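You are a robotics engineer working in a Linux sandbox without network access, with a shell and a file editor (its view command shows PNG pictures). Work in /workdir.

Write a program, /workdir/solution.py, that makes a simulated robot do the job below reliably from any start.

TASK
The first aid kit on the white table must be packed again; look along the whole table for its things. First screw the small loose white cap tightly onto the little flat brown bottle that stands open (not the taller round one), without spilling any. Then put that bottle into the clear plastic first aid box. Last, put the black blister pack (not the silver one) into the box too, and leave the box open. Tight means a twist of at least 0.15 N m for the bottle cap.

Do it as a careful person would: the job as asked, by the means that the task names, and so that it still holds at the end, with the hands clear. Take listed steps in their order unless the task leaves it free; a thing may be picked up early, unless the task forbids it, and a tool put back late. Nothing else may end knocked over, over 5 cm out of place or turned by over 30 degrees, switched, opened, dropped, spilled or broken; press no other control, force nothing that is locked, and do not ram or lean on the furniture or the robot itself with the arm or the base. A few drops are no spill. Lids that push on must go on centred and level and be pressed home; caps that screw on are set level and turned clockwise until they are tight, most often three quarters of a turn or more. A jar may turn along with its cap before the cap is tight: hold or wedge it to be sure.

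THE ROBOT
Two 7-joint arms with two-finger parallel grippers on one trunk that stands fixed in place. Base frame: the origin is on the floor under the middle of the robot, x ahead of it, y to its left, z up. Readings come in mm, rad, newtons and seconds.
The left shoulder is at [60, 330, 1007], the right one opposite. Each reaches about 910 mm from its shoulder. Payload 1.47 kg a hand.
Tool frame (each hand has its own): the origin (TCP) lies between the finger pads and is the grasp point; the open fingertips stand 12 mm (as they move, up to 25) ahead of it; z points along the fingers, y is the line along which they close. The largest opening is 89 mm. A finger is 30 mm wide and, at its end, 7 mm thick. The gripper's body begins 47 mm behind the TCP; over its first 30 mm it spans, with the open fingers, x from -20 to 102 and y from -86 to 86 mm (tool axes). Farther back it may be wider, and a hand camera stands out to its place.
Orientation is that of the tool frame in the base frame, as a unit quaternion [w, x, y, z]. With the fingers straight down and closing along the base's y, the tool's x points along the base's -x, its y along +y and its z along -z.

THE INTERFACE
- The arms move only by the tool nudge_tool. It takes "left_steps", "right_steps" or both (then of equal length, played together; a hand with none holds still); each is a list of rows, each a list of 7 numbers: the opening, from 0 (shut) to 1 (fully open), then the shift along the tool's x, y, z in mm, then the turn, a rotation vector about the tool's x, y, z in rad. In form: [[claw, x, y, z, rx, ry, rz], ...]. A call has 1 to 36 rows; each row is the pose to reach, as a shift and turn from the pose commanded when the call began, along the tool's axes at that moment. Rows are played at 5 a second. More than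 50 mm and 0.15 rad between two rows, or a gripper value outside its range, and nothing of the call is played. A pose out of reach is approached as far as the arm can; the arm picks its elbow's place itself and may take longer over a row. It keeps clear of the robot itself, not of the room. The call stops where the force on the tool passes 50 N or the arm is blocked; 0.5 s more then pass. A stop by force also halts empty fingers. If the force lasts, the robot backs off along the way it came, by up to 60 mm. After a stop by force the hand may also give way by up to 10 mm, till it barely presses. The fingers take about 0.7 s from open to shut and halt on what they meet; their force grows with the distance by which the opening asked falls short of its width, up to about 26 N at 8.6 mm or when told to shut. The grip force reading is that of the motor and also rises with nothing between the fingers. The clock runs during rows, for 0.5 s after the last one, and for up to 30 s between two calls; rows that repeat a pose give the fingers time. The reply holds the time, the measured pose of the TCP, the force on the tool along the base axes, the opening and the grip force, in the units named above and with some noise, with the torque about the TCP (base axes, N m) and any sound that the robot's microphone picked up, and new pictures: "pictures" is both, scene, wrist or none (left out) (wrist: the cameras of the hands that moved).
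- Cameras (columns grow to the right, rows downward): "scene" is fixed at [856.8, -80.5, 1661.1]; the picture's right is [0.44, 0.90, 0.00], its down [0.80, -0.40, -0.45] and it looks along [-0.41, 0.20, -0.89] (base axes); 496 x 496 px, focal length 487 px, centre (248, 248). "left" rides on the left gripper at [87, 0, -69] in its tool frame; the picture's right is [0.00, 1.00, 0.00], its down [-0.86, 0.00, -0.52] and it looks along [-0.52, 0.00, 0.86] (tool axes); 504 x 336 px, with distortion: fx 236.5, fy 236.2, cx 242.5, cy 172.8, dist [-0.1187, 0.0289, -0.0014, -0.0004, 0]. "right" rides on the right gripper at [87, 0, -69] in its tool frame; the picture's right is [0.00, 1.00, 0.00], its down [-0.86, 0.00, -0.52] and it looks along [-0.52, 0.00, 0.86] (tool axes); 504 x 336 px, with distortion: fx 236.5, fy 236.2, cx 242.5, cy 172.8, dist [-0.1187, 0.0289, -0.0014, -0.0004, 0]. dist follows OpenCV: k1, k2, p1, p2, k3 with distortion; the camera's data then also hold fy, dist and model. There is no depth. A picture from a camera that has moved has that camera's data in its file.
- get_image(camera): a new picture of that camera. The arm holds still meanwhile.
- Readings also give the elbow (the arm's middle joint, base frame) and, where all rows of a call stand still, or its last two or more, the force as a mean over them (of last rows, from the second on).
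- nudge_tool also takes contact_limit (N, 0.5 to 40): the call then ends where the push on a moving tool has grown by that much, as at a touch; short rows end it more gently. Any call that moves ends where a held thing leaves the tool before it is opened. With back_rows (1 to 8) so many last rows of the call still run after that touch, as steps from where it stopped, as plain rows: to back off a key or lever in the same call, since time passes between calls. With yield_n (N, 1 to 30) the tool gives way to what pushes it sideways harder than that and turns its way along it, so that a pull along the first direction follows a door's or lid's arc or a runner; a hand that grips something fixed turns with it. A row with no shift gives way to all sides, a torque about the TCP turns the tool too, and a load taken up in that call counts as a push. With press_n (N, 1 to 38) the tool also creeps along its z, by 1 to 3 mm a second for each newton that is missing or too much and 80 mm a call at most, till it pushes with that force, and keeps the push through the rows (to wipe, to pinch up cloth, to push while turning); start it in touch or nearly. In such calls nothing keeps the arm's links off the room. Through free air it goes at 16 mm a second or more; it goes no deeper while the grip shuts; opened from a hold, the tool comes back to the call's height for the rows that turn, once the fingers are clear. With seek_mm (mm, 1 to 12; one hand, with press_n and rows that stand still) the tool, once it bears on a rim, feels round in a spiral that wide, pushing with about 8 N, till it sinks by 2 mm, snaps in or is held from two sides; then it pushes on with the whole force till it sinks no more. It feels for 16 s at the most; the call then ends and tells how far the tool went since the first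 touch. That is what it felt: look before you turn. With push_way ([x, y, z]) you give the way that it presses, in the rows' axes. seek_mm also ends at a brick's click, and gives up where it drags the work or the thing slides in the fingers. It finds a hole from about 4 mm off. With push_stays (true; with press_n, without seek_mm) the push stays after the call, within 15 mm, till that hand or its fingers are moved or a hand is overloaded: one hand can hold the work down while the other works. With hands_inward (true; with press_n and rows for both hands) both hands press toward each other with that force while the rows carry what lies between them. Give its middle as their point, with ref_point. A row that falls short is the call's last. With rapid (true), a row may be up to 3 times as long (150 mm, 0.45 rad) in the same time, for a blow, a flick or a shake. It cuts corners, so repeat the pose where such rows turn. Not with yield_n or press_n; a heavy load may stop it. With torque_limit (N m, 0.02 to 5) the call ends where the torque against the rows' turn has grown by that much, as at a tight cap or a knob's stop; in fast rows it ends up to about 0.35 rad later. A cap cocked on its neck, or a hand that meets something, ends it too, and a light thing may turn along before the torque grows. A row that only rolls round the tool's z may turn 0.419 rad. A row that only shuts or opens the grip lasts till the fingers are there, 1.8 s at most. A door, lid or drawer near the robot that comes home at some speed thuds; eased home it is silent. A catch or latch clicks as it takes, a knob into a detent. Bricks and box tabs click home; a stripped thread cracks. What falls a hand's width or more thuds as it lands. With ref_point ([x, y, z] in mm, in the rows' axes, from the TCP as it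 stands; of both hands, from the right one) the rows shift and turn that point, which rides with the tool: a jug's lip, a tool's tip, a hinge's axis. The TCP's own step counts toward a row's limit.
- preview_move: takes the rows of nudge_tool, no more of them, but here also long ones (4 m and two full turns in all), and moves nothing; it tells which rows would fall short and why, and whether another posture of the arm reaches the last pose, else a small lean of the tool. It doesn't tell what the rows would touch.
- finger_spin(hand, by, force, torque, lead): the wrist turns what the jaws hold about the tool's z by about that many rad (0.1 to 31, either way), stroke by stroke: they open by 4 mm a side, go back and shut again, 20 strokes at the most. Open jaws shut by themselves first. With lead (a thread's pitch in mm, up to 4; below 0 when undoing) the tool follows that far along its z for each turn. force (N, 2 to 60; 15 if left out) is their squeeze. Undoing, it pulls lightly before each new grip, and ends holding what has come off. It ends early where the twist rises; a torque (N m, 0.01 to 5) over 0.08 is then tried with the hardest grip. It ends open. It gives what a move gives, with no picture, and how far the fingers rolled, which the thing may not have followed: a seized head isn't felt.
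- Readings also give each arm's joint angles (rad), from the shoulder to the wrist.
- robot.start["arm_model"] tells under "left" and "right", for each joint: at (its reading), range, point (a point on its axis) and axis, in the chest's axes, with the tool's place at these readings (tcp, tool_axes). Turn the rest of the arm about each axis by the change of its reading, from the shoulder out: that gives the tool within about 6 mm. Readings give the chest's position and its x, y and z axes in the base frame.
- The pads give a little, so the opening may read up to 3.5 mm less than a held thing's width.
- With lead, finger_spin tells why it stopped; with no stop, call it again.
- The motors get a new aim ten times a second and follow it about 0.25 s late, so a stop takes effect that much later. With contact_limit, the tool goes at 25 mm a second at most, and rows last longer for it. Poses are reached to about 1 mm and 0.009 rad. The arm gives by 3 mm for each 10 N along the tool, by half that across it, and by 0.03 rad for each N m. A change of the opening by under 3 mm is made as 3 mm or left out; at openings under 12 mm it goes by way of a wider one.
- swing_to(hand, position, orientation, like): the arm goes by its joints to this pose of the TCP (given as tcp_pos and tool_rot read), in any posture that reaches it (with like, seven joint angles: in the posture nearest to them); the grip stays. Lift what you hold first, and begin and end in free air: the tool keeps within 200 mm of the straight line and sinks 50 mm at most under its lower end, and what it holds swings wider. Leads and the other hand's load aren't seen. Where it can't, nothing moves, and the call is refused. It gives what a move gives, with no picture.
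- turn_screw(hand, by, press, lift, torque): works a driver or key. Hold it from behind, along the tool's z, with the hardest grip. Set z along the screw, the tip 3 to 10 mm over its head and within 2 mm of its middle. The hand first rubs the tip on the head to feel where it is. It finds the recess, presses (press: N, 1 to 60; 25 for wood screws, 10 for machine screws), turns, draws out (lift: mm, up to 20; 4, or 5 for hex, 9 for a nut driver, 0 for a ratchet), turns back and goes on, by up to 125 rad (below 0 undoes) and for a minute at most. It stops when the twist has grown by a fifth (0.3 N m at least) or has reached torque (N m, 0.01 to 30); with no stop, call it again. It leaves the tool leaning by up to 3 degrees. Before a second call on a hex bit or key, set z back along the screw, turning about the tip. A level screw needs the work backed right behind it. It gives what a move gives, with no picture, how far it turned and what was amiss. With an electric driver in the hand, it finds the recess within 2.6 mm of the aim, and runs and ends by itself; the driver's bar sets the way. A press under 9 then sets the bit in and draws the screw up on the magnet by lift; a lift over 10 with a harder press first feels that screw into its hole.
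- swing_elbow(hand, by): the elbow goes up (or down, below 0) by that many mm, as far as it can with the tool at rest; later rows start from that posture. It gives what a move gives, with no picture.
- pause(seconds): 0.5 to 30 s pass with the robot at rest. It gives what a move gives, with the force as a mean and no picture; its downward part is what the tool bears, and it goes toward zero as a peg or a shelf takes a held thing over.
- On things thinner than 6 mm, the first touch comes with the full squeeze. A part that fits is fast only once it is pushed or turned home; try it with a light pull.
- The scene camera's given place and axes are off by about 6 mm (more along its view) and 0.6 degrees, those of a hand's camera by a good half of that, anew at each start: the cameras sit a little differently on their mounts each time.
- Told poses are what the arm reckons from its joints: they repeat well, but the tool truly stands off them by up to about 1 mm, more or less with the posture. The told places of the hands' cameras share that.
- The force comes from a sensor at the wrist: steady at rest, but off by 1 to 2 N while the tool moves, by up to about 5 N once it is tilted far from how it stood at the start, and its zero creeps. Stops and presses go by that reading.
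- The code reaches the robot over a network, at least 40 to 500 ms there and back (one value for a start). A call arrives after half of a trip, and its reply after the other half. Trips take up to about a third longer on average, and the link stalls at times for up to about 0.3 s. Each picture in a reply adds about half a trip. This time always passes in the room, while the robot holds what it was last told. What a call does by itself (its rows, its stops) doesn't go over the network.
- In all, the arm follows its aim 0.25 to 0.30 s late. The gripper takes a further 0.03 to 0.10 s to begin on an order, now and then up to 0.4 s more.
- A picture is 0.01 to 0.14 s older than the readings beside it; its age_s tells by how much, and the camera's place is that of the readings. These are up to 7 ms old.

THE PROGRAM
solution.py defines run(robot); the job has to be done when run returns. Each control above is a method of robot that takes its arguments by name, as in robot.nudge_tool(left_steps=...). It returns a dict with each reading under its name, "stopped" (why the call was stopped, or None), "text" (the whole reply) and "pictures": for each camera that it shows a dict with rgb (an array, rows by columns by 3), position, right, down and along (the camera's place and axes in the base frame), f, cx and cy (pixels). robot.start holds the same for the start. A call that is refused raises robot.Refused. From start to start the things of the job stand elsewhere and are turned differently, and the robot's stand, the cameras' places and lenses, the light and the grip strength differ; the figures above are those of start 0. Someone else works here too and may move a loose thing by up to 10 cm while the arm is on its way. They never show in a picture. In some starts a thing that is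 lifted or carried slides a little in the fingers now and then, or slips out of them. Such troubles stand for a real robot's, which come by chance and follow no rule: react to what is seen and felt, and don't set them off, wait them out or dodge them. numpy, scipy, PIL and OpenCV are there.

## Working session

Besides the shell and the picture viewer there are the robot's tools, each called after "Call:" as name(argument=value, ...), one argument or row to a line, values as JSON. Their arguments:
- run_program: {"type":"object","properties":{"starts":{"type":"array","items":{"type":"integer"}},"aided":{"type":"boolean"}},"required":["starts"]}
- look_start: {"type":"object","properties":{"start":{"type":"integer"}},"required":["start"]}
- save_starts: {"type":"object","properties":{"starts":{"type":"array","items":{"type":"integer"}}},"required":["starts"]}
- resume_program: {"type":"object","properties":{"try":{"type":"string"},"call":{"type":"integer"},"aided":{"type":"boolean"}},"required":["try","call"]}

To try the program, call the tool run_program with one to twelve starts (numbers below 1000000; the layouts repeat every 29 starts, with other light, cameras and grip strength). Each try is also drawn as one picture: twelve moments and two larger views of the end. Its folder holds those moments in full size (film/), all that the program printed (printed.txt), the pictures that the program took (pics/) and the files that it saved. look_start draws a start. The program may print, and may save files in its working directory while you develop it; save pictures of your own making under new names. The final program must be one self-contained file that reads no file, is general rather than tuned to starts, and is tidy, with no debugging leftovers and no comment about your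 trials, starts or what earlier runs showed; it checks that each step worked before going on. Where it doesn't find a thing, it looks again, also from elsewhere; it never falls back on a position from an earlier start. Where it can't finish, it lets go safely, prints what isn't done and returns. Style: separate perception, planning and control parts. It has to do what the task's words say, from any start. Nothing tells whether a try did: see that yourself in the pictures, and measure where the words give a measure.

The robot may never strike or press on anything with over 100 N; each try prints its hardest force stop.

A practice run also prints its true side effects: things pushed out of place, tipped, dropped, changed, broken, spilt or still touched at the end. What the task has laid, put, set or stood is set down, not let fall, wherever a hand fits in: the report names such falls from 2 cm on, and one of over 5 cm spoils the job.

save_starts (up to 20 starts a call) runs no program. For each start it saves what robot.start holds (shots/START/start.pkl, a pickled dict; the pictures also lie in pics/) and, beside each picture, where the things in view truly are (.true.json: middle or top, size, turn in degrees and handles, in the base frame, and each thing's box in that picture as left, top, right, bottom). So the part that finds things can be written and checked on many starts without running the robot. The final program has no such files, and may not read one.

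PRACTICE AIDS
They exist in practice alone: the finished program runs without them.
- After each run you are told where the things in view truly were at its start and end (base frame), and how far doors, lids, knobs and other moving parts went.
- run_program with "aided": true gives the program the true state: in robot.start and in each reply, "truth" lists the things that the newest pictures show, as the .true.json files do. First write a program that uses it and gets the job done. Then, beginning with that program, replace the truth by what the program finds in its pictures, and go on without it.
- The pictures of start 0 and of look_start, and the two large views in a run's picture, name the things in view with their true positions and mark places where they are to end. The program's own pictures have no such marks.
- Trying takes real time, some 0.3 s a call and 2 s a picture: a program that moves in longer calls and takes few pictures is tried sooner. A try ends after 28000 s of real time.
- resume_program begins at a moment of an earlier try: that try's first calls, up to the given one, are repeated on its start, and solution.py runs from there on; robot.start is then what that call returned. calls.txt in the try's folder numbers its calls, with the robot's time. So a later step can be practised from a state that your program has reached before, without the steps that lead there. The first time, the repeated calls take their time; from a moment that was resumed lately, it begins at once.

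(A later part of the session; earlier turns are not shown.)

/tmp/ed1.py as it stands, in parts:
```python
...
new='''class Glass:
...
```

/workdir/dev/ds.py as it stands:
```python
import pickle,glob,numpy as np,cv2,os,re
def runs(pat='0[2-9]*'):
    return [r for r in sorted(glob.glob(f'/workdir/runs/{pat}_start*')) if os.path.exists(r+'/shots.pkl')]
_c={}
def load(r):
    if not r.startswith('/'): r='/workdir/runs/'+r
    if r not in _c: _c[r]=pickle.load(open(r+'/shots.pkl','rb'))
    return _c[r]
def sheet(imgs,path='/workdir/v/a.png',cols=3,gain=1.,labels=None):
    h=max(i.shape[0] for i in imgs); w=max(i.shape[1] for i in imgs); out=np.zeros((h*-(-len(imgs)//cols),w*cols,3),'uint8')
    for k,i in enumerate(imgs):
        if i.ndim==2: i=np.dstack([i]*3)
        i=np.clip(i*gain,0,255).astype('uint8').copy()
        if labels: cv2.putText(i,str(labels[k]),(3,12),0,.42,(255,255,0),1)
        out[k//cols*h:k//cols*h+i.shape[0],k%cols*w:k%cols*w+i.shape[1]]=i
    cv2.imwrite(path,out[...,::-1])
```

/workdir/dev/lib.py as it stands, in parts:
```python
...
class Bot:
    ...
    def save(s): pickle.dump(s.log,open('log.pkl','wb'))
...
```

Call:
run_program(
  starts=[222,223,224,225,226,227,228,229,230,231],
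  aided=false,
)

```text
start 222: the program ran to its end; ended at 328 s after 173 calls; force stops 0; side effects: none; picture: runs/044_start222/film.png
truly, at the start (base frame, mm): antiseptic bottle middle [726.0, -223.0, 773.0], turned 144.0 degrees; first aid box middle [736.0, 211.0, 770.0], turned 1.0 degrees; blister pack middle [578.0, 331.0, 732.0], turned -171.0 degrees; hand gel pump bottle pump middle [562.0, -625.0, 928.0], slid to -0.0 (shut 0.0, open 13.0); lid middle [560.0, -720.0, 940.0], turned 100.0 degrees; hand gel pump bottle middle [560.0, -615.0, 818.0], turned 100.0 degrees; water bottle middle [560.0, -720.0, 836.0], turned 100.0 degrees; rubber stamp middle [550.0, -525.0, 769.0], turned 80.0 degrees; lid middle [655.0, -590.0, 859.0], turned 80.0 degrees; surgical tape roll middle [689.0, 130.0, 757.0], turned 90.0 degrees; gauze bandage middle [694.0, 217.0, 751.0]; medicine bottle middle [655.0, -590.0, 798.0], turned 80.0 degrees; tumbler middle [650.0, -700.0, 776.0], turned 0.0 degrees; first aid lid middle [736.0, 210.0, 736.0], turned -179.0 degrees; cotton wool roll middle [737.0, 288.0, 753.0]; bottle cap middle [610.0, -110.0, 737.0], turned 0.0 degrees
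truly, at the end (base frame, mm): antiseptic bottle middle [778.0, 137.0, 779.0], turned -179.0 degrees; first aid box middle [736.0, 211.0, 770.0], turned 1.0 degrees; blister pack middle [762.0, 208.0, 738.0], turned -178.0 degrees; contents list middle [585.0, -345.0, 731.0], its own corners [[538.0, -422.0, 730.0], [643.0, -415.0, 730.0], [632.0, -268.0, 730.0], [528.0, -275.0, 731.0]], 100% lying open; hand gel pump bottle pump middle [562.0, -625.0, 928.0], slid to -0.0 (shut 0.0, open 13.0); rubber stamp middle [550.0, -525.0, 769.0], turned 80.0 degrees; lid middle [655.0, -590.0, 859.0], turned 80.0 degrees; hand gel pump bottle middle [560.0, -615.0, 818.0], turned 100.0 degrees; blister pack middle [695.0, -310.0, 732.0], turned 14.0 degrees; gauze bandage middle [695.0, 217.0, 751.0]; inspection card middle [655.0, -485.0, 730.0], its own corners [[602.0, -528.0, 730.0], [712.0, -522.0, 730.0], [708.0, -442.0, 730.0], [598.0, -448.0, 730.0]], 100% lying open; tweezer arm middle [707.0, -391.0, 735.0], turned to -0.0 degrees (shut 0.0, open 2.0); cotton wool roll middle [737.0, 288.0, 753.0]; surgical tape roll middle [690.0, 130.0, 757.0], turned 90.0 degrees; medicine bottle middle [655.0, -590.0, 798.0], turned 80.0 degrees; lid middle [560.0, -720.0, 940.0], turned 100.0 degrees
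truly, parts that move: hand gel pump bottle pump slides from 0 (shut) to 13 (open) mm: -0 at the start, -0 to -0 on the way, -0 at the end; tweezer arm turns from 0 (shut) to 2 (open) degrees: -0 at the start, -0 to -0 on the way, -0 at the end; Monday lid turns from 0 (shut) to 125 (open) degrees: -0 at the start, -0 to -0 on the way, -0 at the end; Tuesday lid turns from 0 (shut) to 125 (open) degrees: -0 at the start, -0 to -0 on the way, -0 at the end; Wednesday lid turns from 0 (shut) to 125 (open) degrees: -0 at the start, -0 to -0 on the way, -0 at the end; Thursday lid turns from 0 (shut) to 125 (open) degrees: -0 at the start, -0 to -0 on the way, -0 at the end; Friday lid turns from 0 (shut) to 125 (open) degrees: -0 at the start, -0 to -0 on the way, -0 at the end; Saturday lid turns from 0 (shut) to 125 (open) degrees: -0 at the start, -0 to -0 on the way, -0 at the end
The cap is tight: 0.28 N m after 354 degrees.
The kit is packed.

start 223: the program ran to its end; ended at 317 s after 170 calls; force stops 0; side effects: none; picture: runs/044_start223/film.png
truly, at the start (base frame, mm): antiseptic bottle middle [612.0, 219.0, 773.0], turned 109.0 degrees; first aid box middle [736.0, 261.0, 770.0], turned 1.0 degrees; blister pack middle [625.0, 451.0, 732.0], turned -67.0 degrees; bottle cap middle [610.0, -60.0, 737.0], turned 0.0 degrees; contents list middle [585.0, -295.0, 731.0], its own corners [[538.0, -372.0, 730.0], [643.0, -365.0, 730.0], [632.0, -218.0, 730.0], [528.0, -225.0, 731.0]], 100% lying open; surgical tape roll middle [689.0, 180.0, 757.0], turned 90.0 degrees; blister pack middle [695.0, -260.0, 732.0], turned 14.0 degrees
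truly, at the end (base frame, mm): antiseptic bottle middle [776.0, 187.0, 779.0], turned -179.0 degrees; first aid box middle [736.0, 261.0, 770.0], turned 1.0 degrees; blister pack middle [758.0, 259.0, 738.0], turned -88.0 degrees; rubber stamp middle [550.0, -475.0, 769.0], turned 80.0 degrees; contents list middle [585.0, -295.0, 731.0], its own corners [[538.0, -372.0, 730.0], [643.0, -365.0, 730.0], [632.0, -218.0, 730.0], [528.0, -225.0, 731.0]], 100% lying open; hand gel pump bottle middle [560.0, -565.0, 818.0], turned 100.0 degrees; gauze bandage middle [694.0, 267.0, 751.0]; surgical tape roll middle [689.0, 180.0, 757.0], turned 90.0 degrees; cotton wool roll middle [737.0, 338.0, 753.0]; bottle cap middle [776.0, 186.0, 819.0], turned 65.0 degrees; first aid lid middle [736.0, 260.0, 736.0], turned -179.0 degrees
truly, parts that move: tweezer arm turns from 0 (shut) to 2 (open) degrees: -0 at the start, -0 to -0 on the way, -0 at the end; Monday lid turns from 0 (shut) to 125 (open) degrees: -0 at the start, -0 to -0 on the way, -0 at the end; Tuesday lid turns from 0 (shut) to 125 (open) degrees: -0 at the start, -0 to -0 on the way, -0 at the end; Wednesday lid turns from 0 (shut) to 125 (open) degrees: -0 at the start, -0 to -0 on the way, -0 at the end; Thursday lid turns from 0 (shut) to 125 (open) degrees: -0 at the start, -0 to -0 on the way, -0 at the end; Friday lid turns from 0 (shut) to 125 (open) degrees: -0 at the start, -0 to -0 on the way, -0 at the end; Saturday lid turns from 0 (shut) to 125 (open) degrees: -0 at the start, -0 to -0 on the way, -0 at the end; Sunday lid turns from 0 (shut) to 125 (open) degrees: -0 at the start, -0 to -0 on the way, -0 at the end
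The cap is tight: 0.26 N m after 352 degrees.
The kit is packed.

start 224: the program ran to its end; ended at 338 s after 163 calls; force stops 0; side effects: none; picture: runs/044_start224/film.png
truly, at the start (base frame, mm): antiseptic bottle middle [784.0, -26.0, 773.0], turned -120.0 degrees; first aid box middle [736.0, 211.0, 770.0], turned 1.0 degrees; blister pack middle [581.0, 305.0, 732.0], turned 138.0 degrees; bottle cap middle [610.0, -110.0, 737.0], turned 0.0 degrees; contents list middle [585.0, -345.0, 731.0], its own corners [[538.0, -422.0, 730.0], [643.0, -415.0, 730.0], [632.0, -268.0, 730.0], [528.0, -275.0, 731.0]], 100% lying open; gauze bandage middle [694.0, 217.0, 751.0]; surgical tape roll middle [689.0, 130.0, 757.0], turned 90.0 degrees; blister pack middle [695.0, -310.0, 732.0], turned 14.0 degrees; cotton wool roll middle [737.0, 288.0, 753.0]
truly, at the end (base frame, mm): antiseptic bottle middle [776.0, 138.0, 779.0], turned 1.0 degrees; first aid box middle [736.0, 211.0, 770.0], turned 1.0 degrees; blister pack middle [756.0, 212.0, 738.0], turned -180.0 degrees; contents list middle [585.0, -345.0, 731.0], its own corners [[538.0, -422.0, 730.0], [643.0, -415.0, 730.0], [632.0, -268.0, 730.0], [528.0, -275.0, 731.0]], 100% lying open; rubber stamp middle [550.0, -525.0, 769.0], turned 80.0 degrees; hand gel pump bottle middle [560.0, -615.0, 818.0], turned 100.0 degrees; blister pack middle [695.0, -310.0, 732.0], turned 14.0 degrees; gauze bandage middle [694.0, 217.0, 751.0]; cotton wool roll middle [737.0, 288.0, 753.0]; surgical tape roll middle [689.0, 130.0, 757.0], turned 90.0 degrees; first aid lid middle [736.0, 210.0, 736.0], turned -179.0 degrees; bottle cap middle [776.0, 138.0, 819.0], turned 78.0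 degrees
truly, parts that move: tweezer arm turns from 0 (shut) to 2 (open) degrees: -0 at the start, -0 to -0 on the way, -0 at the end; Monday lid turns from 0 (shut) to 125 (open) degrees: -0 at the start, -0 to -0 on the way, -0 at the end; Tuesday lid turns from 0 (shut) to 125 (open) degrees: -0 at the start, -0 to -0 on the way, -0 at the end; Wednesday lid turns from 0 (shut) to 125 (open) degrees: -0 at the start, -0 to -0 on the way, -0 at the end; Thursday lid turns from 0 (shut) to 125 (open) degrees: -0 at the start, -0 to -0 on the way, -0 at the end; Friday lid turns from 0 (shut) to 125 (open) degrees: -0 at the start, -0 to -0 on the way, -0 at the end; Saturday lid turns from 0 (shut) to 125 (open) degrees: -0 at the start, -0 to -0 on the way, -0 at the end; Sunday lid turns from 0 (shut) to 125 (open) degrees: -0 at the start, -0 to -0 on the way, -0 at the end
The cap is tight: 0.26 N m after 355 degrees.
The kit is packed.

start 225: the program ran to its end; ended at 323 s after 160 calls; force stops 0; side effects: none; picture: runs/044_start225/film.png
truly, at the start (base frame, mm): antiseptic bottle middle [524.0, 96.0, 773.0], turned 19.0 degrees; first aid box middle [686.0, 211.0, 770.0], turned 1.0 degrees; blister pack middle [503.0, 374.0, 732.0], turned 124.0 degrees; gauze bandage middle [644.0, 217.0, 751.0]; bottle cap middle [560.0, -110.0, 737.0], turned 0.0 degrees; surgical tape roll middle [639.0, 130.0, 757.0], turned 90.0 degrees; cotton wool roll middle [687.0, 288.0, 753.0]; first aid lid middle [686.0, 210.0, 736.0], turned -179.0 degrees
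truly, at the end (base frame, mm): antiseptic bottle middle [726.0, 136.0, 779.0], turned 1.0 degrees; first aid box middle [686.0, 211.0, 770.0], turned 1.0 degrees; blister pack middle [707.0, 212.0, 738.0], turned 92.0 degrees; contents list middle [535.0, -345.0, 731.0], its own corners [[488.0, -422.0, 730.0], [593.0, -415.0, 730.0], [582.0, -268.0, 730.0], [478.0, -275.0, 731.0]], 100% lying open; rubber stamp middle [500.0, -525.0, 769.0], turned 80.0 degrees; blister pack middle [645.0, -310.0, 732.0], turned 14.0 degrees; gauze bandage middle [644.0, 217.0, 751.0]; tweezer arm middle [657.0, -391.0, 735.0], turned to -0.0 degrees (shut 0.0, open 2.0); cotton wool roll middle [687.0, 287.0, 753.0]; hand gel pump bottle middle [510.0, -615.0, 818.0], turned 100.0 degrees; inspection card middle [605.0, -485.0, 730.0], its own corners [[552.0, -528.0, 730.0], [662.0, -522.0, 730.0], [658.0, -442.0, 730.0], [548.0, -448.0, 730.0]], 100% lying open; tweezers middle [650.0, -390.0, 732.0], turned 84.0 degrees; surgical tape roll middle [639.0, 130.0, 757.0], turned 90.0 degrees; Monday lid middle [722.0, -322.0, 754.0], turned to -0.0 degrees (shut 0.0, open 125.0); first aid lid middle [686.0, 210.0, 736.0], turned -179.0 degrees; bottle cap middle [726.0, 136.0, 819.0], turned 78.0 degrees
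truly, parts that move: tweezer arm turns from 0 (shut) to 2 (open) degrees: -0 at the start, -0 to -0 on the way, -0 at the end; Monday lid turns from 0 (shut) to 125 (open) degrees: -0 at the start, -0 to -0 on the way, -0 at the end; Tuesday lid turns from 0 (shut) to 125 (open) degrees: -0 at the start, -0 to -0 on the way, -0 at the end; Wednesday lid turns from 0 (shut) to 125 (open) degrees: -0 at the start, -0 to -0 on the way, -0 at the end; Thursday lid turns from 0 (shut) to 125 (open) degrees: -0 at the start, -0 to -0 on the way, -0 at the end; Friday lid turns from 0 (shut) to 125 (open) degrees: -0 at the start, -0 to -0 on the way, -0 at the end; Saturday lid turns from 0 (shut) to 125 (open) degrees: -0 at the start, -0 to -0 on the way, -0 at the end; Sunday lid turns from 0 (shut) to 125 (open) degrees: -0 at the start, -0 to -0 on the way, -0 at the end
The cap is tight: 0.26 N m after 354 degrees.
The kit is packed.

start 226: the program ran to its end; ended at 522 s after 248 calls; force stops 0; side effects: none; picture: runs/044_start226/film.png
truly, at the start (base frame, mm): antiseptic bottle middle [671.0, -183.0, 773.0], turned 110.0 degrees; first aid box middle [736.0, 211.0, 770.0], turned 1.0 degrees; blister pack middle [761.0, 398.0, 732.0], turned -116.0 degrees; gauze bandage middle [694.0, 217.0, 751.0]; surgical tape roll middle [689.0, 130.0, 757.0], turned 90.0 degrees; cotton wool roll middle [737.0, 288.0, 753.0]; bottle cap middle [610.0, -110.0, 737.0], turned 0.0 degrees; first aid lid middle [736.0, 210.0, 736.0], turned -179.0 degrees; contents list middle [585.0, -345.0, 731.0], its own corners [[538.0, -422.0, 730.0], [643.0, -415.0, 730.0], [632.0, -268.0, 730.0], [528.0, -275.0, 731.0]], 100% lying open
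truly, at the end (base frame, mm): antiseptic bottle middle [774.0, 141.0, 779.0], turned -179.0 degrees; first aid box middle [736.0, 211.0, 770.0], turned 1.0 degrees; blister pack middle [753.0, 212.0, 738.0], turned -90.0 degrees; contents list middle [585.0, -345.0, 731.0], its own corners [[538.0, -422.0, 730.0], [643.0, -415.0, 730.0], [632.0, -268.0, 730.0], [528.0, -275.0, 731.0]], 100% lying open; rubber stamp middle [550.0, -525.0, 769.0], turned 80.0 degrees; hand gel pump bottle middle [560.0, -615.0, 818.0], turned 100.0 degrees; blister pack middle [695.0, -310.0, 732.0], turned 14.0 degrees; gauze bandage middle [694.0, 217.0, 751.0]; inspection card middle [655.0, -485.0, 730.0], its own corners [[602.0, -528.0, 730.0], [712.0, -522.0, 730.0], [708.0, -442.0, 730.0], [598.0, -448.0, 730.0]], 100% lying open; tweezer arm middle [707.0, -391.0, 735.0], turned to -0.0 degrees (shut 0.0, open 2.0); cotton wool roll middle [737.0, 288.0, 753.0]; tweezers middle [700.0, -390.0, 732.0], turned 84.0 degrees; surgical tape roll middle [689.0, 130.0, 757.0], turned 90.0 degrees; Monday lid middle [772.0, -322.0, 754.0], turned to -0.0 degrees (shut 0.0, open 125.0); first aid lid middle [736.0, 210.0, 736.0], turned -179.0 degrees; bottle cap middle [774.0, 141.0, 819.0], turned 46.0 degrees
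truly, parts that move: hand gel pump bottle pump slides from 0 (shut) to 13 (open) mm: -0 at the start, -0 to -0 on the way, -0 at the end; tweezer arm turns from 0 (shut) to 2 (open) degrees: -0 at the start, -0 to -0 on the way, -0 at the end; Monday lid turns from 0 (shut) to 125 (open) degrees: -0 at the start, -0 to -0 on the way, -0 at the end; Tuesday lid turns from 0 (shut) to 125 (open) degrees: -0 at the start, -0 to -0 on the way, -0 at the end; Wednesday lid turns from 0 (shut) to 125 (open) degrees: -0 at the start, -0 to -0 on the way, -0 at the end; Thursday lid turns from 0 (shut) to 125 (open) degrees: -0 at the start, -0 to -0 on the way, -0 at the end; Friday lid turns from 0 (shut) to 125 (open) degrees: -0 at the start, -0 to -0 on the way, -0 at the end; Saturday lid turns from 0 (shut) to 125 (open) degrees: -0 at the start, -0 to -0 on the way, -0 at the end
Attempt 1: the cap had to be moved within reach.
Attempt 2: the cap had to be moved within reach.
The cap is tight: 0.28 N m after 356 degrees.
The kit is packed.

start 227: the program ran to its end; ended at 334 s after 159 calls; force stops 0; side effects: none; picture: runs/044_start227/film.png
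truly, at the start (base frame, mm): antiseptic bottle middle [613.0, 98.0, 773.0], turned 24.0 degrees; first aid box middle [736.0, 261.0, 770.0], turned 1.0 degrees; blister pack middle [562.0, 302.0, 732.0], turned -92.0 degrees; gauze bandage middle [694.0, 267.0, 751.0]; surgical tape roll middle [689.0, 180.0, 757.0], turned 90.0 degrees; cotton wool roll middle [737.0, 338.0, 753.0]; bottle cap middle [610.0, -60.0, 737.0], turned 0.0 degrees
truly, at the end (base frame, mm): antiseptic bottle middle [776.0, 187.0, 779.0], turned 1.0 degrees; first aid box middle [736.0, 261.0, 770.0], turned 1.0 degrees; blister pack middle [757.0, 262.0, 738.0], turned -89.0 degrees; rubber stamp middle [550.0, -475.0, 769.0], turned 80.0 degrees; contents list middle [585.0, -295.0, 731.0], its own corners [[538.0, -372.0, 730.0], [643.0, -365.0, 730.0], [632.0, -218.0, 730.0], [528.0, -225.0, 731.0]], 100% lying open; hand gel pump bottle middle [560.0, -565.0, 818.0], turned 100.0 degrees; gauze bandage middle [694.0, 267.0, 751.0]; inspection card middle [655.0, -435.0, 730.0], its own corners [[602.0, -478.0, 730.0], [712.0, -472.0, 730.0], [708.0, -392.0, 730.0], [598.0, -398.0, 730.0]], 100% lying open; medicine bottle middle [655.0, -540.0, 798.0], turned 80.0 degrees; surgical tape roll middle [689.0, 180.0, 757.0], turned 90.0 degrees; blister pack middle [695.0, -260.0, 732.0], turned 14.0 degrees; tweezer arm middle [707.0, -341.0, 735.0], turned to -0.0 degrees (shut 0.0, open 2.0); tweezers middle [700.0, -340.0, 732.0], turned 84.0 degrees; cotton wool roll middle [737.0, 338.0, 753.0]; bottle cap middle [776.0, 187.0, 819.0], turned 67.0 degrees; first aid lid middle [736.0, 260.0, 736.0], turned -179.0 degrees
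truly, parts that move: hand gel pump bottle pump slides from 0 (shut) to 13 (open) mm: -0 at the start, -0 to -0 on the way, -0 at the end; tweezer arm turns from 0 (shut) to 2 (open) degrees: -0 at the start, -0 to -0 on the way, -0 at the end; Monday lid turns from 0 (shut) to 125 (open) degrees: -0 at the start, -0 to -0 on the way, -0 at the end; Tuesday lid turns from 0 (shut) to 125 (open) degrees: -0 at the start, -0 to -0 on the way, -0 at the end; Wednesday lid turns from 0 (shut) to 125 (open) degrees: -0 at the start, -0 to -0 on the way, -0 at the end; Thursday lid turns from 0 (shut) to 125 (open) degrees: -0 at the start, -0 to -0 on the way, -0 at the end; Friday lid turns from 0 (shut) to 125 (open) degrees: -0 at the start, -0 to -0 on the way, -0 at the end; Saturday lid turns from 0 (shut) to 125 (open) degrees: -0 at the start, -0 to -0 on the way, -0 at the end
The cap is tight: 0.24 N m after 349 degrees.
The kit is packed.

start 228: the program ran to its end; ended at 335 s after 171 calls; force stops 0; side effects: none; picture: runs/044_start228/film.png
truly, at the start (base frame, mm): antiseptic bottle middle [559.0, 200.0, 773.0], turned -1.0 degrees; first aid box middle [736.0, 211.0, 770.0], turned 1.0 degrees; blister pack middle [620.0, 396.0, 732.0], turned 124.0 degrees; bottle cap middle [610.0, -110.0, 737.0], turned 0.0 degrees; surgical tape roll middle [689.0, 130.0, 757.0], turned 90.0 degrees; crepe bandage middle [780.0, 48.0, 750.0]; contents list middle [585.0, -345.0, 731.0], its own corners [[538.0, -422.0, 730.0], [643.0, -415.0, 730.0], [632.0, -268.0, 730.0], [528.0, -275.0, 731.0]], 100% lying open; blister pack middle [695.0, -310.0, 732.0], turned 14.0 degrees; gauze bandage middle [694.0, 217.0, 751.0]
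truly, at the end (base frame, mm): antiseptic bottle middle [776.0, 137.0, 779.0], turned 1.0 degrees; first aid box middle [736.0, 211.0, 770.0], turned 1.0 degrees; blister pack middle [755.0, 211.0, 738.0], turned 92.0 degrees; contents list middle [585.0, -345.0, 731.0], its own corners [[538.0, -422.0, 730.0], [643.0, -415.0, 730.0], [632.0, -268.0, 730.0], [528.0, -275.0, 731.0]], 100% lying open; rubber stamp middle [550.0, -525.0, 769.0], turned 80.0 degrees; hand gel pump bottle middle [560.0, -615.0, 818.0], turned 100.0 degrees; gauze bandage middle [694.0, 217.0, 751.0]; blister pack middle [695.0, -310.0, 732.0], turned 14.0 degrees; cotton wool roll middle [737.0, 288.0, 753.0]; surgical tape roll middle [689.0, 130.0, 757.0], turned 90.0 degrees; Monday lid middle [772.0, -322.0, 754.0], turned to -0.0 degrees (shut 0.0, open 125.0); first aid lid middle [736.0, 210.0, 736.0], turned -179.0 degrees; bottle cap middle [776.0, 137.0, 819.0], turned 64.0 degrees
truly, parts that move: tweezer arm turns from 0 (shut) to 2 (open) degrees: -0 at the start, -0 to -0 on the way, -0 at the end; Monday lid turns from 0 (shut) to 125 (open) degrees: -0 at the start, -0 to -0 on the way, -0 at the end; Tuesday lid turns from 0 (shut) to 125 (open) degrees: -0 at the start, -0 to -0 on the way, -0 at the end; Wednesday lid turns from 0 (shut) to 125 (open) degrees: -0 at the start, -0 to -0 on the way, -0 at the end; Thursday lid turns from 0 (shut) to 125 (open) degrees: -0 at the start, -0 to -0 on the way, -0 at the end; Friday lid turns from 0 (shut) to 125 (open) degrees: -0 at the start, -0 to -0 on the way, -0 at the end; Saturday lid turns from 0 (shut) to 125 (open) degrees: -0 at the start, -0 to -0 on the way, -0 at the end
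The cap is tight: 0.27 N m after 353 degrees.
The kit is packed.

start 229: the program ran to its end; ended at 308 s after 160 calls; force stops 0; side effects: none; picture: runs/044_start229/film.png
truly, at the start (base frame, mm): antiseptic bottle middle [516.0, 197.0, 773.0], turned -176.0 degrees; first aid box middle [686.0, 211.0, 770.0], turned 1.0 degrees; blister pack middle [497.0, 378.0, 732.0], turned 52.0 degrees; bottle cap middle [560.0, -110.0, 737.0], turned 0.0 degrees; gauze bandage middle [644.0, 217.0, 751.0]; cotton wool roll middle [687.0, 288.0, 753.0]; surgical tape roll middle [639.0, 130.0, 757.0], turned 90.0 degrees; first aid lid middle [686.0, 210.0, 736.0], turned -179.0 degrees; crepe bandage middle [730.0, 48.0, 750.0]
truly, at the end (base frame, mm): antiseptic bottle middle [724.0, 138.0, 779.0], turned -179.0 degrees; first aid box middle [686.0, 211.0, 770.0], turned 1.0 degrees; blister pack middle [704.0, 210.0, 738.0], turned 90.0 degrees; contents list middle [535.0, -345.0, 731.0], its own corners [[488.0, -422.0, 730.0], [593.0, -415.0, 730.0], [582.0, -268.0, 730.0], [478.0, -275.0, 731.0]], 100% lying open; rubber stamp middle [500.0, -525.0, 769.0], turned 80.0 degrees; blister pack middle [645.0, -310.0, 732.0], turned 14.0 degrees; gauze bandage middle [644.0, 217.0, 751.0]; tweezer arm middle [657.0, -391.0, 735.0], turned to -0.0 degrees (shut 0.0, open 2.0); cotton wool roll middle [687.0, 287.0, 753.0]; hand gel pump bottle middle [510.0, -615.0, 818.0], turned 100.0 degrees; inspection card middle [605.0, -485.0, 730.0], its own corners [[552.0, -528.0, 730.0], [662.0, -522.0, 730.0], [658.0, -442.0, 730.0], [548.0, -448.0, 730.0]], 100% lying open; tweezers middle [650.0, -390.0, 732.0], turned 84.0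 degrees; surgical tape roll middle [639.0, 130.0, 757.0], turned 90.0 degrees; Monday lid middle [722.0, -322.0, 754.0], turned to -0.0 degrees (shut 0.0, open 125.0); bottle cap middle [724.0, 138.0, 819.0], turned 94.0 degrees; first aid lid middle [686.0, 210.0, 736.0], turned -179.0 degrees
truly, parts that move: tweezer arm turns from 0 (shut) to 2 (open) degrees: -0 at the start, -0 to -0 on the way, -0 at the end; Monday lid turns from 0 (shut) to 125 (open) degrees: -0 at the start, -0 to -0 on the way, -0 at the end; Tuesday lid turns from 0 (shut) to 125 (open) degrees: -0 at the start, -0 to -0 on the way, -0 at the end; Wednesday lid turns from 0 (shut) to 125 (open) degrees: -0 at the start, -0 to -0 on the way, -0 at the end; Thursday lid turns from 0 (shut) to 125 (open) degrees: -0 at the start, -0 to -0 on the way, -0 at the end; Friday lid turns from 0 (shut) to 125 (open) degrees: -0 at the start, -0 to -0 on the way, -0 at the end; Saturday lid turns from 0 (shut) to 125 (open) degrees: -0 at the start, -0 to -0 on the way, -0 at the end; Sunday lid turns from 0 (shut) to 125 (open) degrees: -0 at the start, -0 to -0 on the way, -0 at the end
The cap is tight: 0.25 N m after 354 degrees.
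The kit is packed.

start 230: the program ran to its end; ended at 321 s after 169 calls; force stops 0; side effects: none; picture: runs/044_start230/film.png
truly, at the start (base frame, mm): antiseptic bottle middle [556.0, 139.0, 773.0], turned -21.0 degrees; first aid box middle [736.0, 211.0, 770.0], turned 1.0 degrees; blister pack middle [582.0, 300.0, 732.0], turned 178.0 degrees; bottle cap middle [610.0, -110.0, 737.0], turned 0.0 degrees
truly, at the end (base frame, mm): antiseptic bottle middle [775.0, 137.0, 779.0], turned 1.0 degrees; first aid box middle [736.0, 211.0, 770.0], turned 1.0 degrees; blister pack middle [759.0, 209.0, 738.0], turned -178.0 degrees; contents list middle [585.0, -345.0, 731.0], its own corners [[538.0, -422.0, 730.0], [643.0, -415.0, 730.0], [632.0, -268.0, 730.0], [528.0, -275.0, 731.0]], 100% lying open; rubber stamp middle [550.0, -525.0, 769.0], turned 80.0 degrees; hand gel pump bottle middle [560.0, -615.0, 818.0], turned 100.0 degrees; blister pack middle [695.0, -310.0, 732.0], turned 14.0 degrees; gauze bandage middle [694.0, 217.0, 751.0]; inspection card middle [655.0, -485.0, 730.0], its own corners [[602.0, -528.0, 730.0], [712.0, -522.0, 730.0], [708.0, -442.0, 730.0], [598.0, -448.0, 730.0]], 100% lying open; tweezer arm middle [707.0, -391.0, 735.0], turned to -0.0 degrees (shut 0.0, open 2.0); cotton wool roll middle [737.0, 288.0, 753.0]; tweezers middle [700.0, -390.0, 732.0], turned 84.0 degrees; surgical tape roll middle [689.0, 130.0, 757.0], turned 90.0 degrees; Monday lid middle [772.0, -322.0, 754.0], turned to -0.0 degrees (shut 0.0, open 125.0); first aid lid middle [736.0, 211.0, 736.0], turned -179.0 degrees; bottle cap middle [775.0, 137.0, 819.0], turned 65.0 degrees
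truly, parts that move: tweezer arm turns from 0 (shut) to 2 (open) degrees: -0 at the start, -0 to -0 on the way, -0 at the end; Monday lid turns from 0 (shut) to 125 (open) degrees: -0 at the start, -0 to -0 on the way, -0 at the end; Tuesday lid turns from 0 (shut) to 125 (open) degrees: -0 at the start, -0 to -0 on the way, -0 at the end; Friday lid turns from 0 (shut) to 125 (open) degrees: -0 at the start, -0 to -0 on the way, -0 at the end; Saturday lid turns from 0 (shut) to 125 (open) degrees: -0 at the start, -0 to -0 on the way, -0 at the end; Sunday lid turns from 0 (shut) to 125 (open) degrees: -0 at the start, -0 to -0 on the way, -0 at the end; Wednesday lid turns from 0 (shut) to 125 (open) degrees: -0 at the start, -0 to -0 on the way, -0 at the end; Thursday lid turns from 0 (shut) to 125 (open) degrees: -0 at the start, -0 to -0 on the way, -0 at the end
The cap is tight: 0.23 N m after 351 degrees.
The kit is packed.

start 231: the program ran to its end; ended at 351 s after 174 calls; force stops 0; side effects: none; picture: runs/044_start231/film.png
truly, at the start (base frame, mm): antiseptic bottle middle [582.0, -232.0, 773.0], turned -155.0 degrees; first aid box middle [686.0, 211.0, 770.0], turned 1.0 degrees; blister pack middle [603.0, 391.0, 732.0], turned -141.0 degrees; contents list middle [535.0, -345.0, 731.0], its own corners [[488.0, -422.0, 730.0], [593.0, -415.0, 730.0], [582.0, -268.0, 730.0], [478.0, -275.0, 731.0]], 100% lying open; bottle cap middle [560.0, -110.0, 737.0], turned 0.0 degrees; blister pack middle [645.0, -310.0, 732.0], turned 14.0 degrees; tweezer arm middle [657.0, -391.0, 735.0], turned to -0.0 degrees (shut 0.0, open 2.0); tweezers middle [650.0, -390.0, 732.0], turned 84.0 degrees; rubber stamp middle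 [500.0, -525.0, 769.0], turned 80.0 degrees; Monday lid middle [722.0, -322.0, 754.0], turned to -0.0 degrees (shut 0.0, open 125.0); lid middle [605.0, -590.0, 859.0], turned 80.0 degrees; inspection card middle [605.0, -485.0, 730.0], its own corners [[552.0, -528.0, 730.0], [662.0, -522.0, 730.0], [658.0, -442.0, 730.0], [548.0, -448.0, 730.0]], 100% lying open; Tuesday lid middle [748.0, -321.0, 754.0], turned to -0.0 degrees (shut 0.0, open 125.0); Wednesday lid middle [774.0, -320.0, 754.0], turned to -0.0 degrees (shut 0.0, open 125.0); hand gel pump bottle middle [510.0, -615.0, 818.0], turned 100.0 degrees; medicine bottle middle [605.0, -590.0, 798.0], turned 80.0 degrees
truly, at the end (base frame, mm): antiseptic bottle middle [723.0, 137.0, 779.0], turned -179.0 degrees; first aid box middle [686.0, 211.0, 770.0], turned 1.0 degrees; blister pack middle [704.0, 208.0, 738.0], turned -179.0 degrees; contents list middle [535.0, -345.0, 731.0], its own corners [[488.0, -422.0, 730.0], [593.0, -415.0, 730.0], [582.0, -268.0, 730.0], [478.0, -275.0, 731.0]], 100% lying open; rubber stamp middle [500.0, -525.0, 769.0], turned 80.0 degrees; blister pack middle [645.0, -310.0, 732.0], turned 14.0 degrees; gauze bandage middle [644.0, 217.0, 751.0]; tweezer arm middle [657.0, -391.0, 735.0], turned to -0.0 degrees (shut 0.0, open 2.0); cotton wool roll middle [687.0, 288.0, 753.0]; hand gel pump bottle middle [510.0, -615.0, 818.0], turned 100.0 degrees; inspection card middle [605.0, -485.0, 730.0], its own corners [[552.0, -528.0, 730.0], [662.0, -522.0, 730.0], [658.0, -442.0, 730.0], [548.0, -448.0, 730.0]], 100% lying open; tweezers middle [650.0, -390.0, 732.0], turned 84.0 degrees; surgical tape roll middle [639.0, 130.0, 757.0], turned 90.0 degrees; Monday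 lid middle [722.0, -322.0, 754.0], turned to -0.0 degrees (shut 0.0, open 125.0); medicine bottle middle [605.0, -590.0, 798.0], turned 80.0 degrees; bottle cap middle [723.0, 137.0, 819.0], turned 80.0 degrees
truly, parts that move: tweezer arm turns from 0 (shut) to 2 (open) degrees: -0 at the start, -0 to -0 on the way, -0 at the end; Monday lid turns from 0 (shut) to 125 (open) degrees: -0 at the start, -0 to -0 on the way, -0 at the end; Tuesday lid turns from 0 (shut) to 125 (open) degrees: -0 at the start, -0 to -0 on the way, -0 at the end; Wednesday lid turns from 0 (shut) to 125 (open) degrees: -0 at the start, -0 to -0 on the way, -0 at the end; Thursday lid turns from 0 (shut) to 125 (open) degrees: -0 at the start, -0 to -0 on the way, -0 at the end; Friday lid turns from 0 (shut) to 125 (open) degrees: -0 at the start, -0 to -0 on the way, -0 at the end; Saturday lid turns from 0 (shut) to 125 (open) degrees: -0 at the start, -0 to -0 on the way, -0 at the end; Sunday lid turns from 0 (shut) to 125 (open) degrees: -0 at the start, -0 to -0 on the way, -0 at the end
The cap is tight: 0.23 N m after 351 degrees.
The kit is packed.
```

View /workdir/runs/044_start222/film.png

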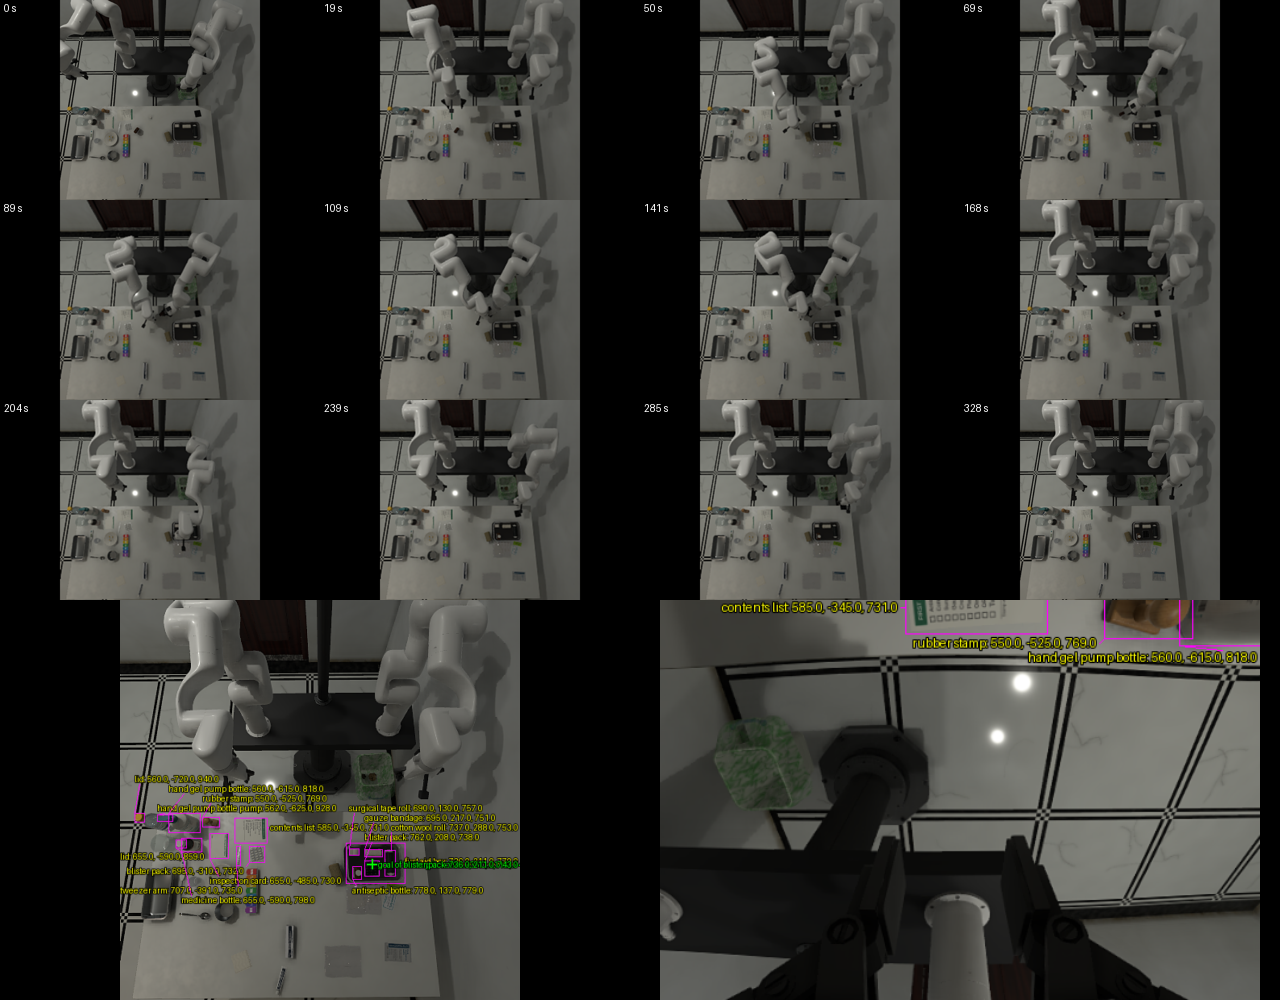

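View /workdir/runs/044_start226/film.png

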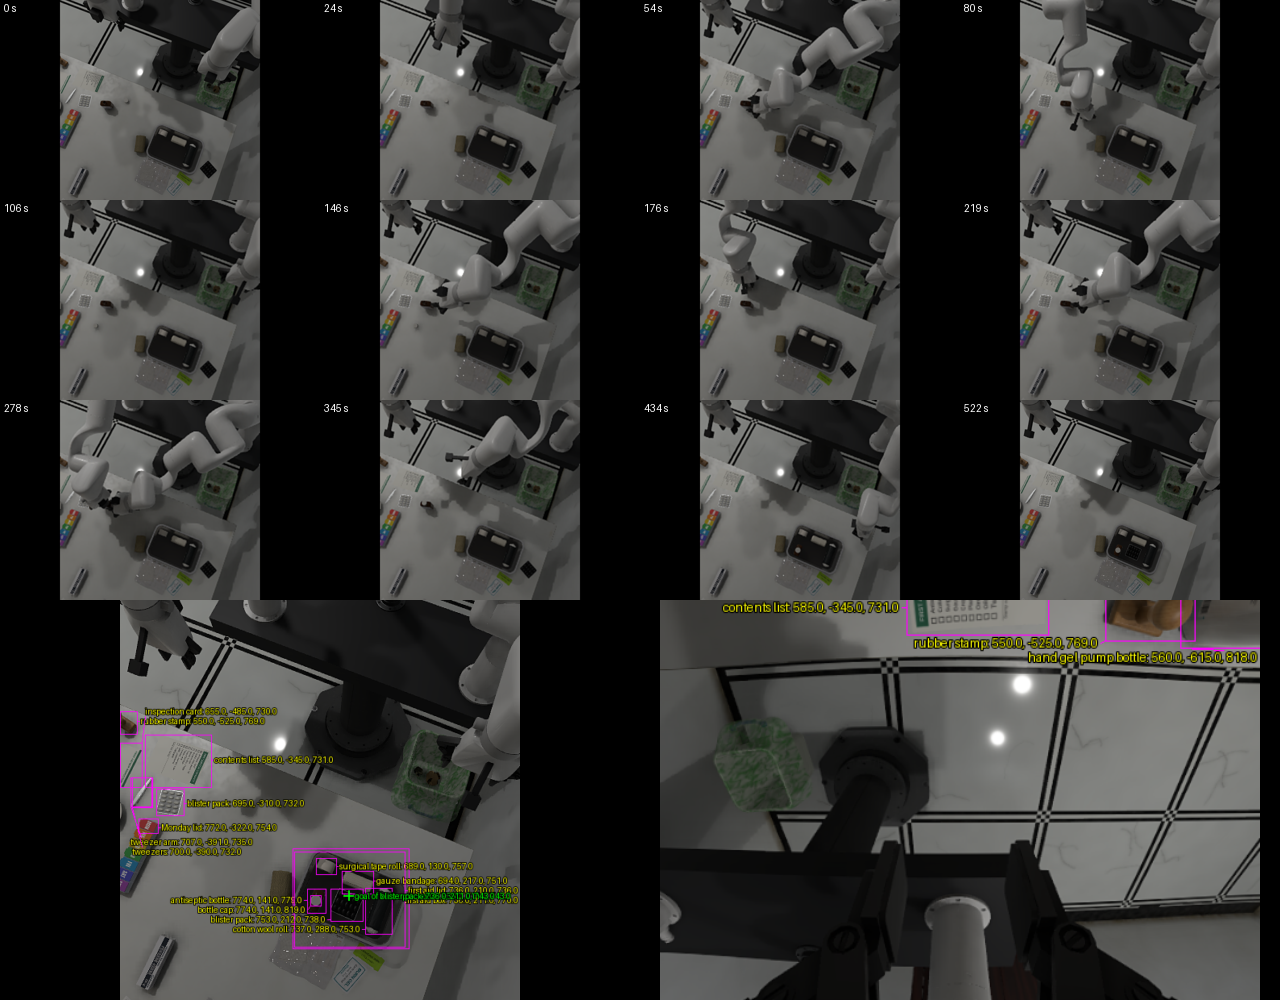

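```bash
cd /workdir/runs; ls 044_start222/pics | tail -6; ls 044_start226/pics | grep png | tr '\n' ' '
```

```text
183_left.json
183_left.png
202_left.json
202_left.png
204_left.json
204_left.png
000_left.png 000_right.png 000_scene.png 005_left.png 007_left.png 010_left.png 014_right.png 016_right.png 018_right.png 024_left.png 027_left.png 042_right.png 044_right.png 063_left.png 065_left.png 067_left.png 072_right.png 075_right.png 077_right.png 082_left.png 084_left.png 098_right.png 100_right.png 117_left.png 119_left.png 121_left.png 126_right.png 128_right.png 131_right.png 136_left.png 138_left.png 145_right.png 147_right.png 154_right.png 195_left.png 197_left.png 202_left.png 204_left.png 221_left.png 223_left.png 237_left.png 239_left.png 245_left.png 249_left.png 251_left.png 256_left.png 260_left.png 262_left.png 266_left.png 268_left.png 286_left.png 288_left.png 
```

```bash
cd /workdir/runs; python3 - <<'E'
from PIL import Image
fs=['044_start222/pics/204_left.png','044_start226/pics/016_right.png','044_start226/pics/075_right.png','044_start226/pics/128_right.png']
im=Image.new('RGB',(1008,672))
for k,f in enumerate(fs): im.paste(Image.open(f),((k%2)*504,(k//2)*336))
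im.save('/workdir/dev/m044.png')
E
sed -n 20,62p 044_start226/calls.txt | cut -c1-200; cat /workdir/dev/p/pics.py; sed -n 1,60p /workdir/dev/p/h.py
```

```text
20 43.0 s nudge_tool
21 43.4 s get_image
22 48.4 s nudge_tool
23 50.1 s nudge_tool
24 51.8 s nudge_tool
25 53.8 s nudge_tool
26 55.5 s nudge_tool
27 57.9 s nudge_tool
28 59.8 s nudge_tool
29 62.6 s swing_to
30 64.8 s swing_to
31 66.5 s nudge_tool
32 66.9 s get_image
33 69.4 s nudge_tool
34 69.7 s get_image
35 72.5 s nudge_tool
36 74.2 s nudge_tool
37 75.9 s nudge_tool
38 77.2 s nudge_tool
39 79.8 s nudge_tool
40 83.9 s nudge_tool
41 86.3 s nudge_tool
42 87.9 s nudge_tool
43 90.8 s nudge_tool
44 93.0 s nudge_tool
45 94.9 s swing_to
46 96.9 s swing_to
47 99.0 s nudge_tool
48 99.3 s get_image
49 101.2 s swing_to
50 101.6 s get_image
51 103.5 s swing_to
52 103.8 s get_image
53 105.8 s swing_to
54 108.4 s swing_to
55 110.8 s nudge_tool
56 111.2 s get_image
57 113.3 s swing_to
58 113.6 s get_image
59 115.3 s swing_to
60 115.7 s get_image
61 117.8 s swing_to
62 126.2 s swing_to
# loader for the pictures of runs of the final build
import json,glob
def pics(run):
    out=[]
    for f in sorted(glob.glob(f'/workdir/runs/{run}/pics/*.json')):
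        if 'scene' in f or 'true' in f or '/000_' in f: continue
        p=json.load(open(f)); p['rgb']=cv2.imread(f[:-5]+'.png')[...,::-1].copy(); p['name']=f.split('/')[-1][:-5]; out.append(p)
    return out
_M=np.array([[0,1,0],[-0.857,0,-0.515],[-0.515,0,0.857]]).T
def views_of(run,widths={}):
    P=pics(run); E={}; V=[]; mount=Camera.of(P[0])
    tool={'left':None,'right':None}
    for side,pos in(('left',(700,200,1000)),('right',(700,-160,1000))):
        S=[p for p in P if side in p['name']][:3]; po=Pose(np.array(pos,float),0.,rad(25))
        m=Camera.of(S[0]).seen_from(po.position,po.axes); m=m._replace(origin=np.array([87.,0,-69]),axes=Rotation.from_matrix(_M).as_matrix())
        E[side]=(m,mount_error(m,-np.max([p['rgb'].mean(2) for p in S],0).astype('f'),88.8)[0])
    for p in P:
        m,e=E[p['name'][4:]]; v=View(p['rgb'],Camera.of(p).corrected(e),hand_mask(m.corrected(e),widths.get(p['name'],88.8),p['rgb'].shape[:2])); v.name=p['name']; v.rgb=p['rgb']; V.append(v)
    return V
import sys,os; sys.path.insert(0,'/workdir/dev')
for _f in('a_head','b_perception','c_planning'): exec(compile(open(f'/workdir/dev/src/{_f}.py').read(),_f+'.py','exec'))
import ds
def rot(q): return Rotation.from_quat(np.roll(q,-1)).as_matrix()
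_e={}
def errors(r):
    if r not in _e:
        d=ds.load(r); _e[r]={}
        for side in('left','right'):
            S=[s for s in d['shots'] if s['cam']==side and s['gripper_width']>88][:3]
            im=-np.max([s['pic']['rgb'].mean(2) for s in S],0).astype('f')
            _e[r][side]=mount_error(Camera.of(S[0]['pic']).seen_from(S[0]['tcp_pos'],rot(S[0]['tool_rot'])),im,S[0]['gripper_width'])
    return _e[r]
def camera(r,s): return Camera.of(s['pic']).corrected(errors(r)[s['cam']][0])
TN={'bottle':'antiseptic bottle','cap':'bottle cap','pack':'blister pack','box':'first aid box'}
def tr(s,kind):
    for t in s['truth'] or []:
        if t['name']==TN[kind] and (kind!='pack' or t['centre'][1]>-150): return t
def uniq():
    seen={}
    for r in ds.runs(): seen[r.split('start')[1]]=r
    return list(seen.values())
def crop(img,uv,half,out=128):
    M=np.array([[out/2/half,0,out/2-uv[0]*out/2/half],[0,out/2/half,out/2-uv[1]*out/2/half]])
    return cv2.warpAffine(img,M,(out,out),flags=cv2.INTER_CUBIC)
def norm(rgb):
    return np.clip(rgb/np.percentile(rgb,80)*170,0,255).astype('uint8')
def view(r,s):
    c=camera(r,s); rgb=s['pic']['rgb']
    return View(rgb,c,hand_mask(c.seen_from(s['tcp_pos'],rot(s['tool_rot'])),s['gripper_width'],rgb.shape[:2]))
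def tplace(t): return Place(np.array(t['centre'][:2]),rad(t['yaw']),t['foot_top_z'][0])
def survey(r):
    S=[s for s in ds.load(r)['shots'] if 'survey' in s['tag'] and s['cam']!='scene'][:4]
    T={k:next((tr(s,k) for s in S if tr(s,k)),None) for k in TN}
    return [view(r,s) for s in S],T
def err(p,t,kind):
    per={'bottle':np.pi,'pack':np.pi,'box':np.pi,'cap':1e-6}[kind]
    return np.r_[p.xy-t['centre'][:2],np.degrees(wrap(p.yaw-rad(t['yaw']),per))].round(1)
import time
```

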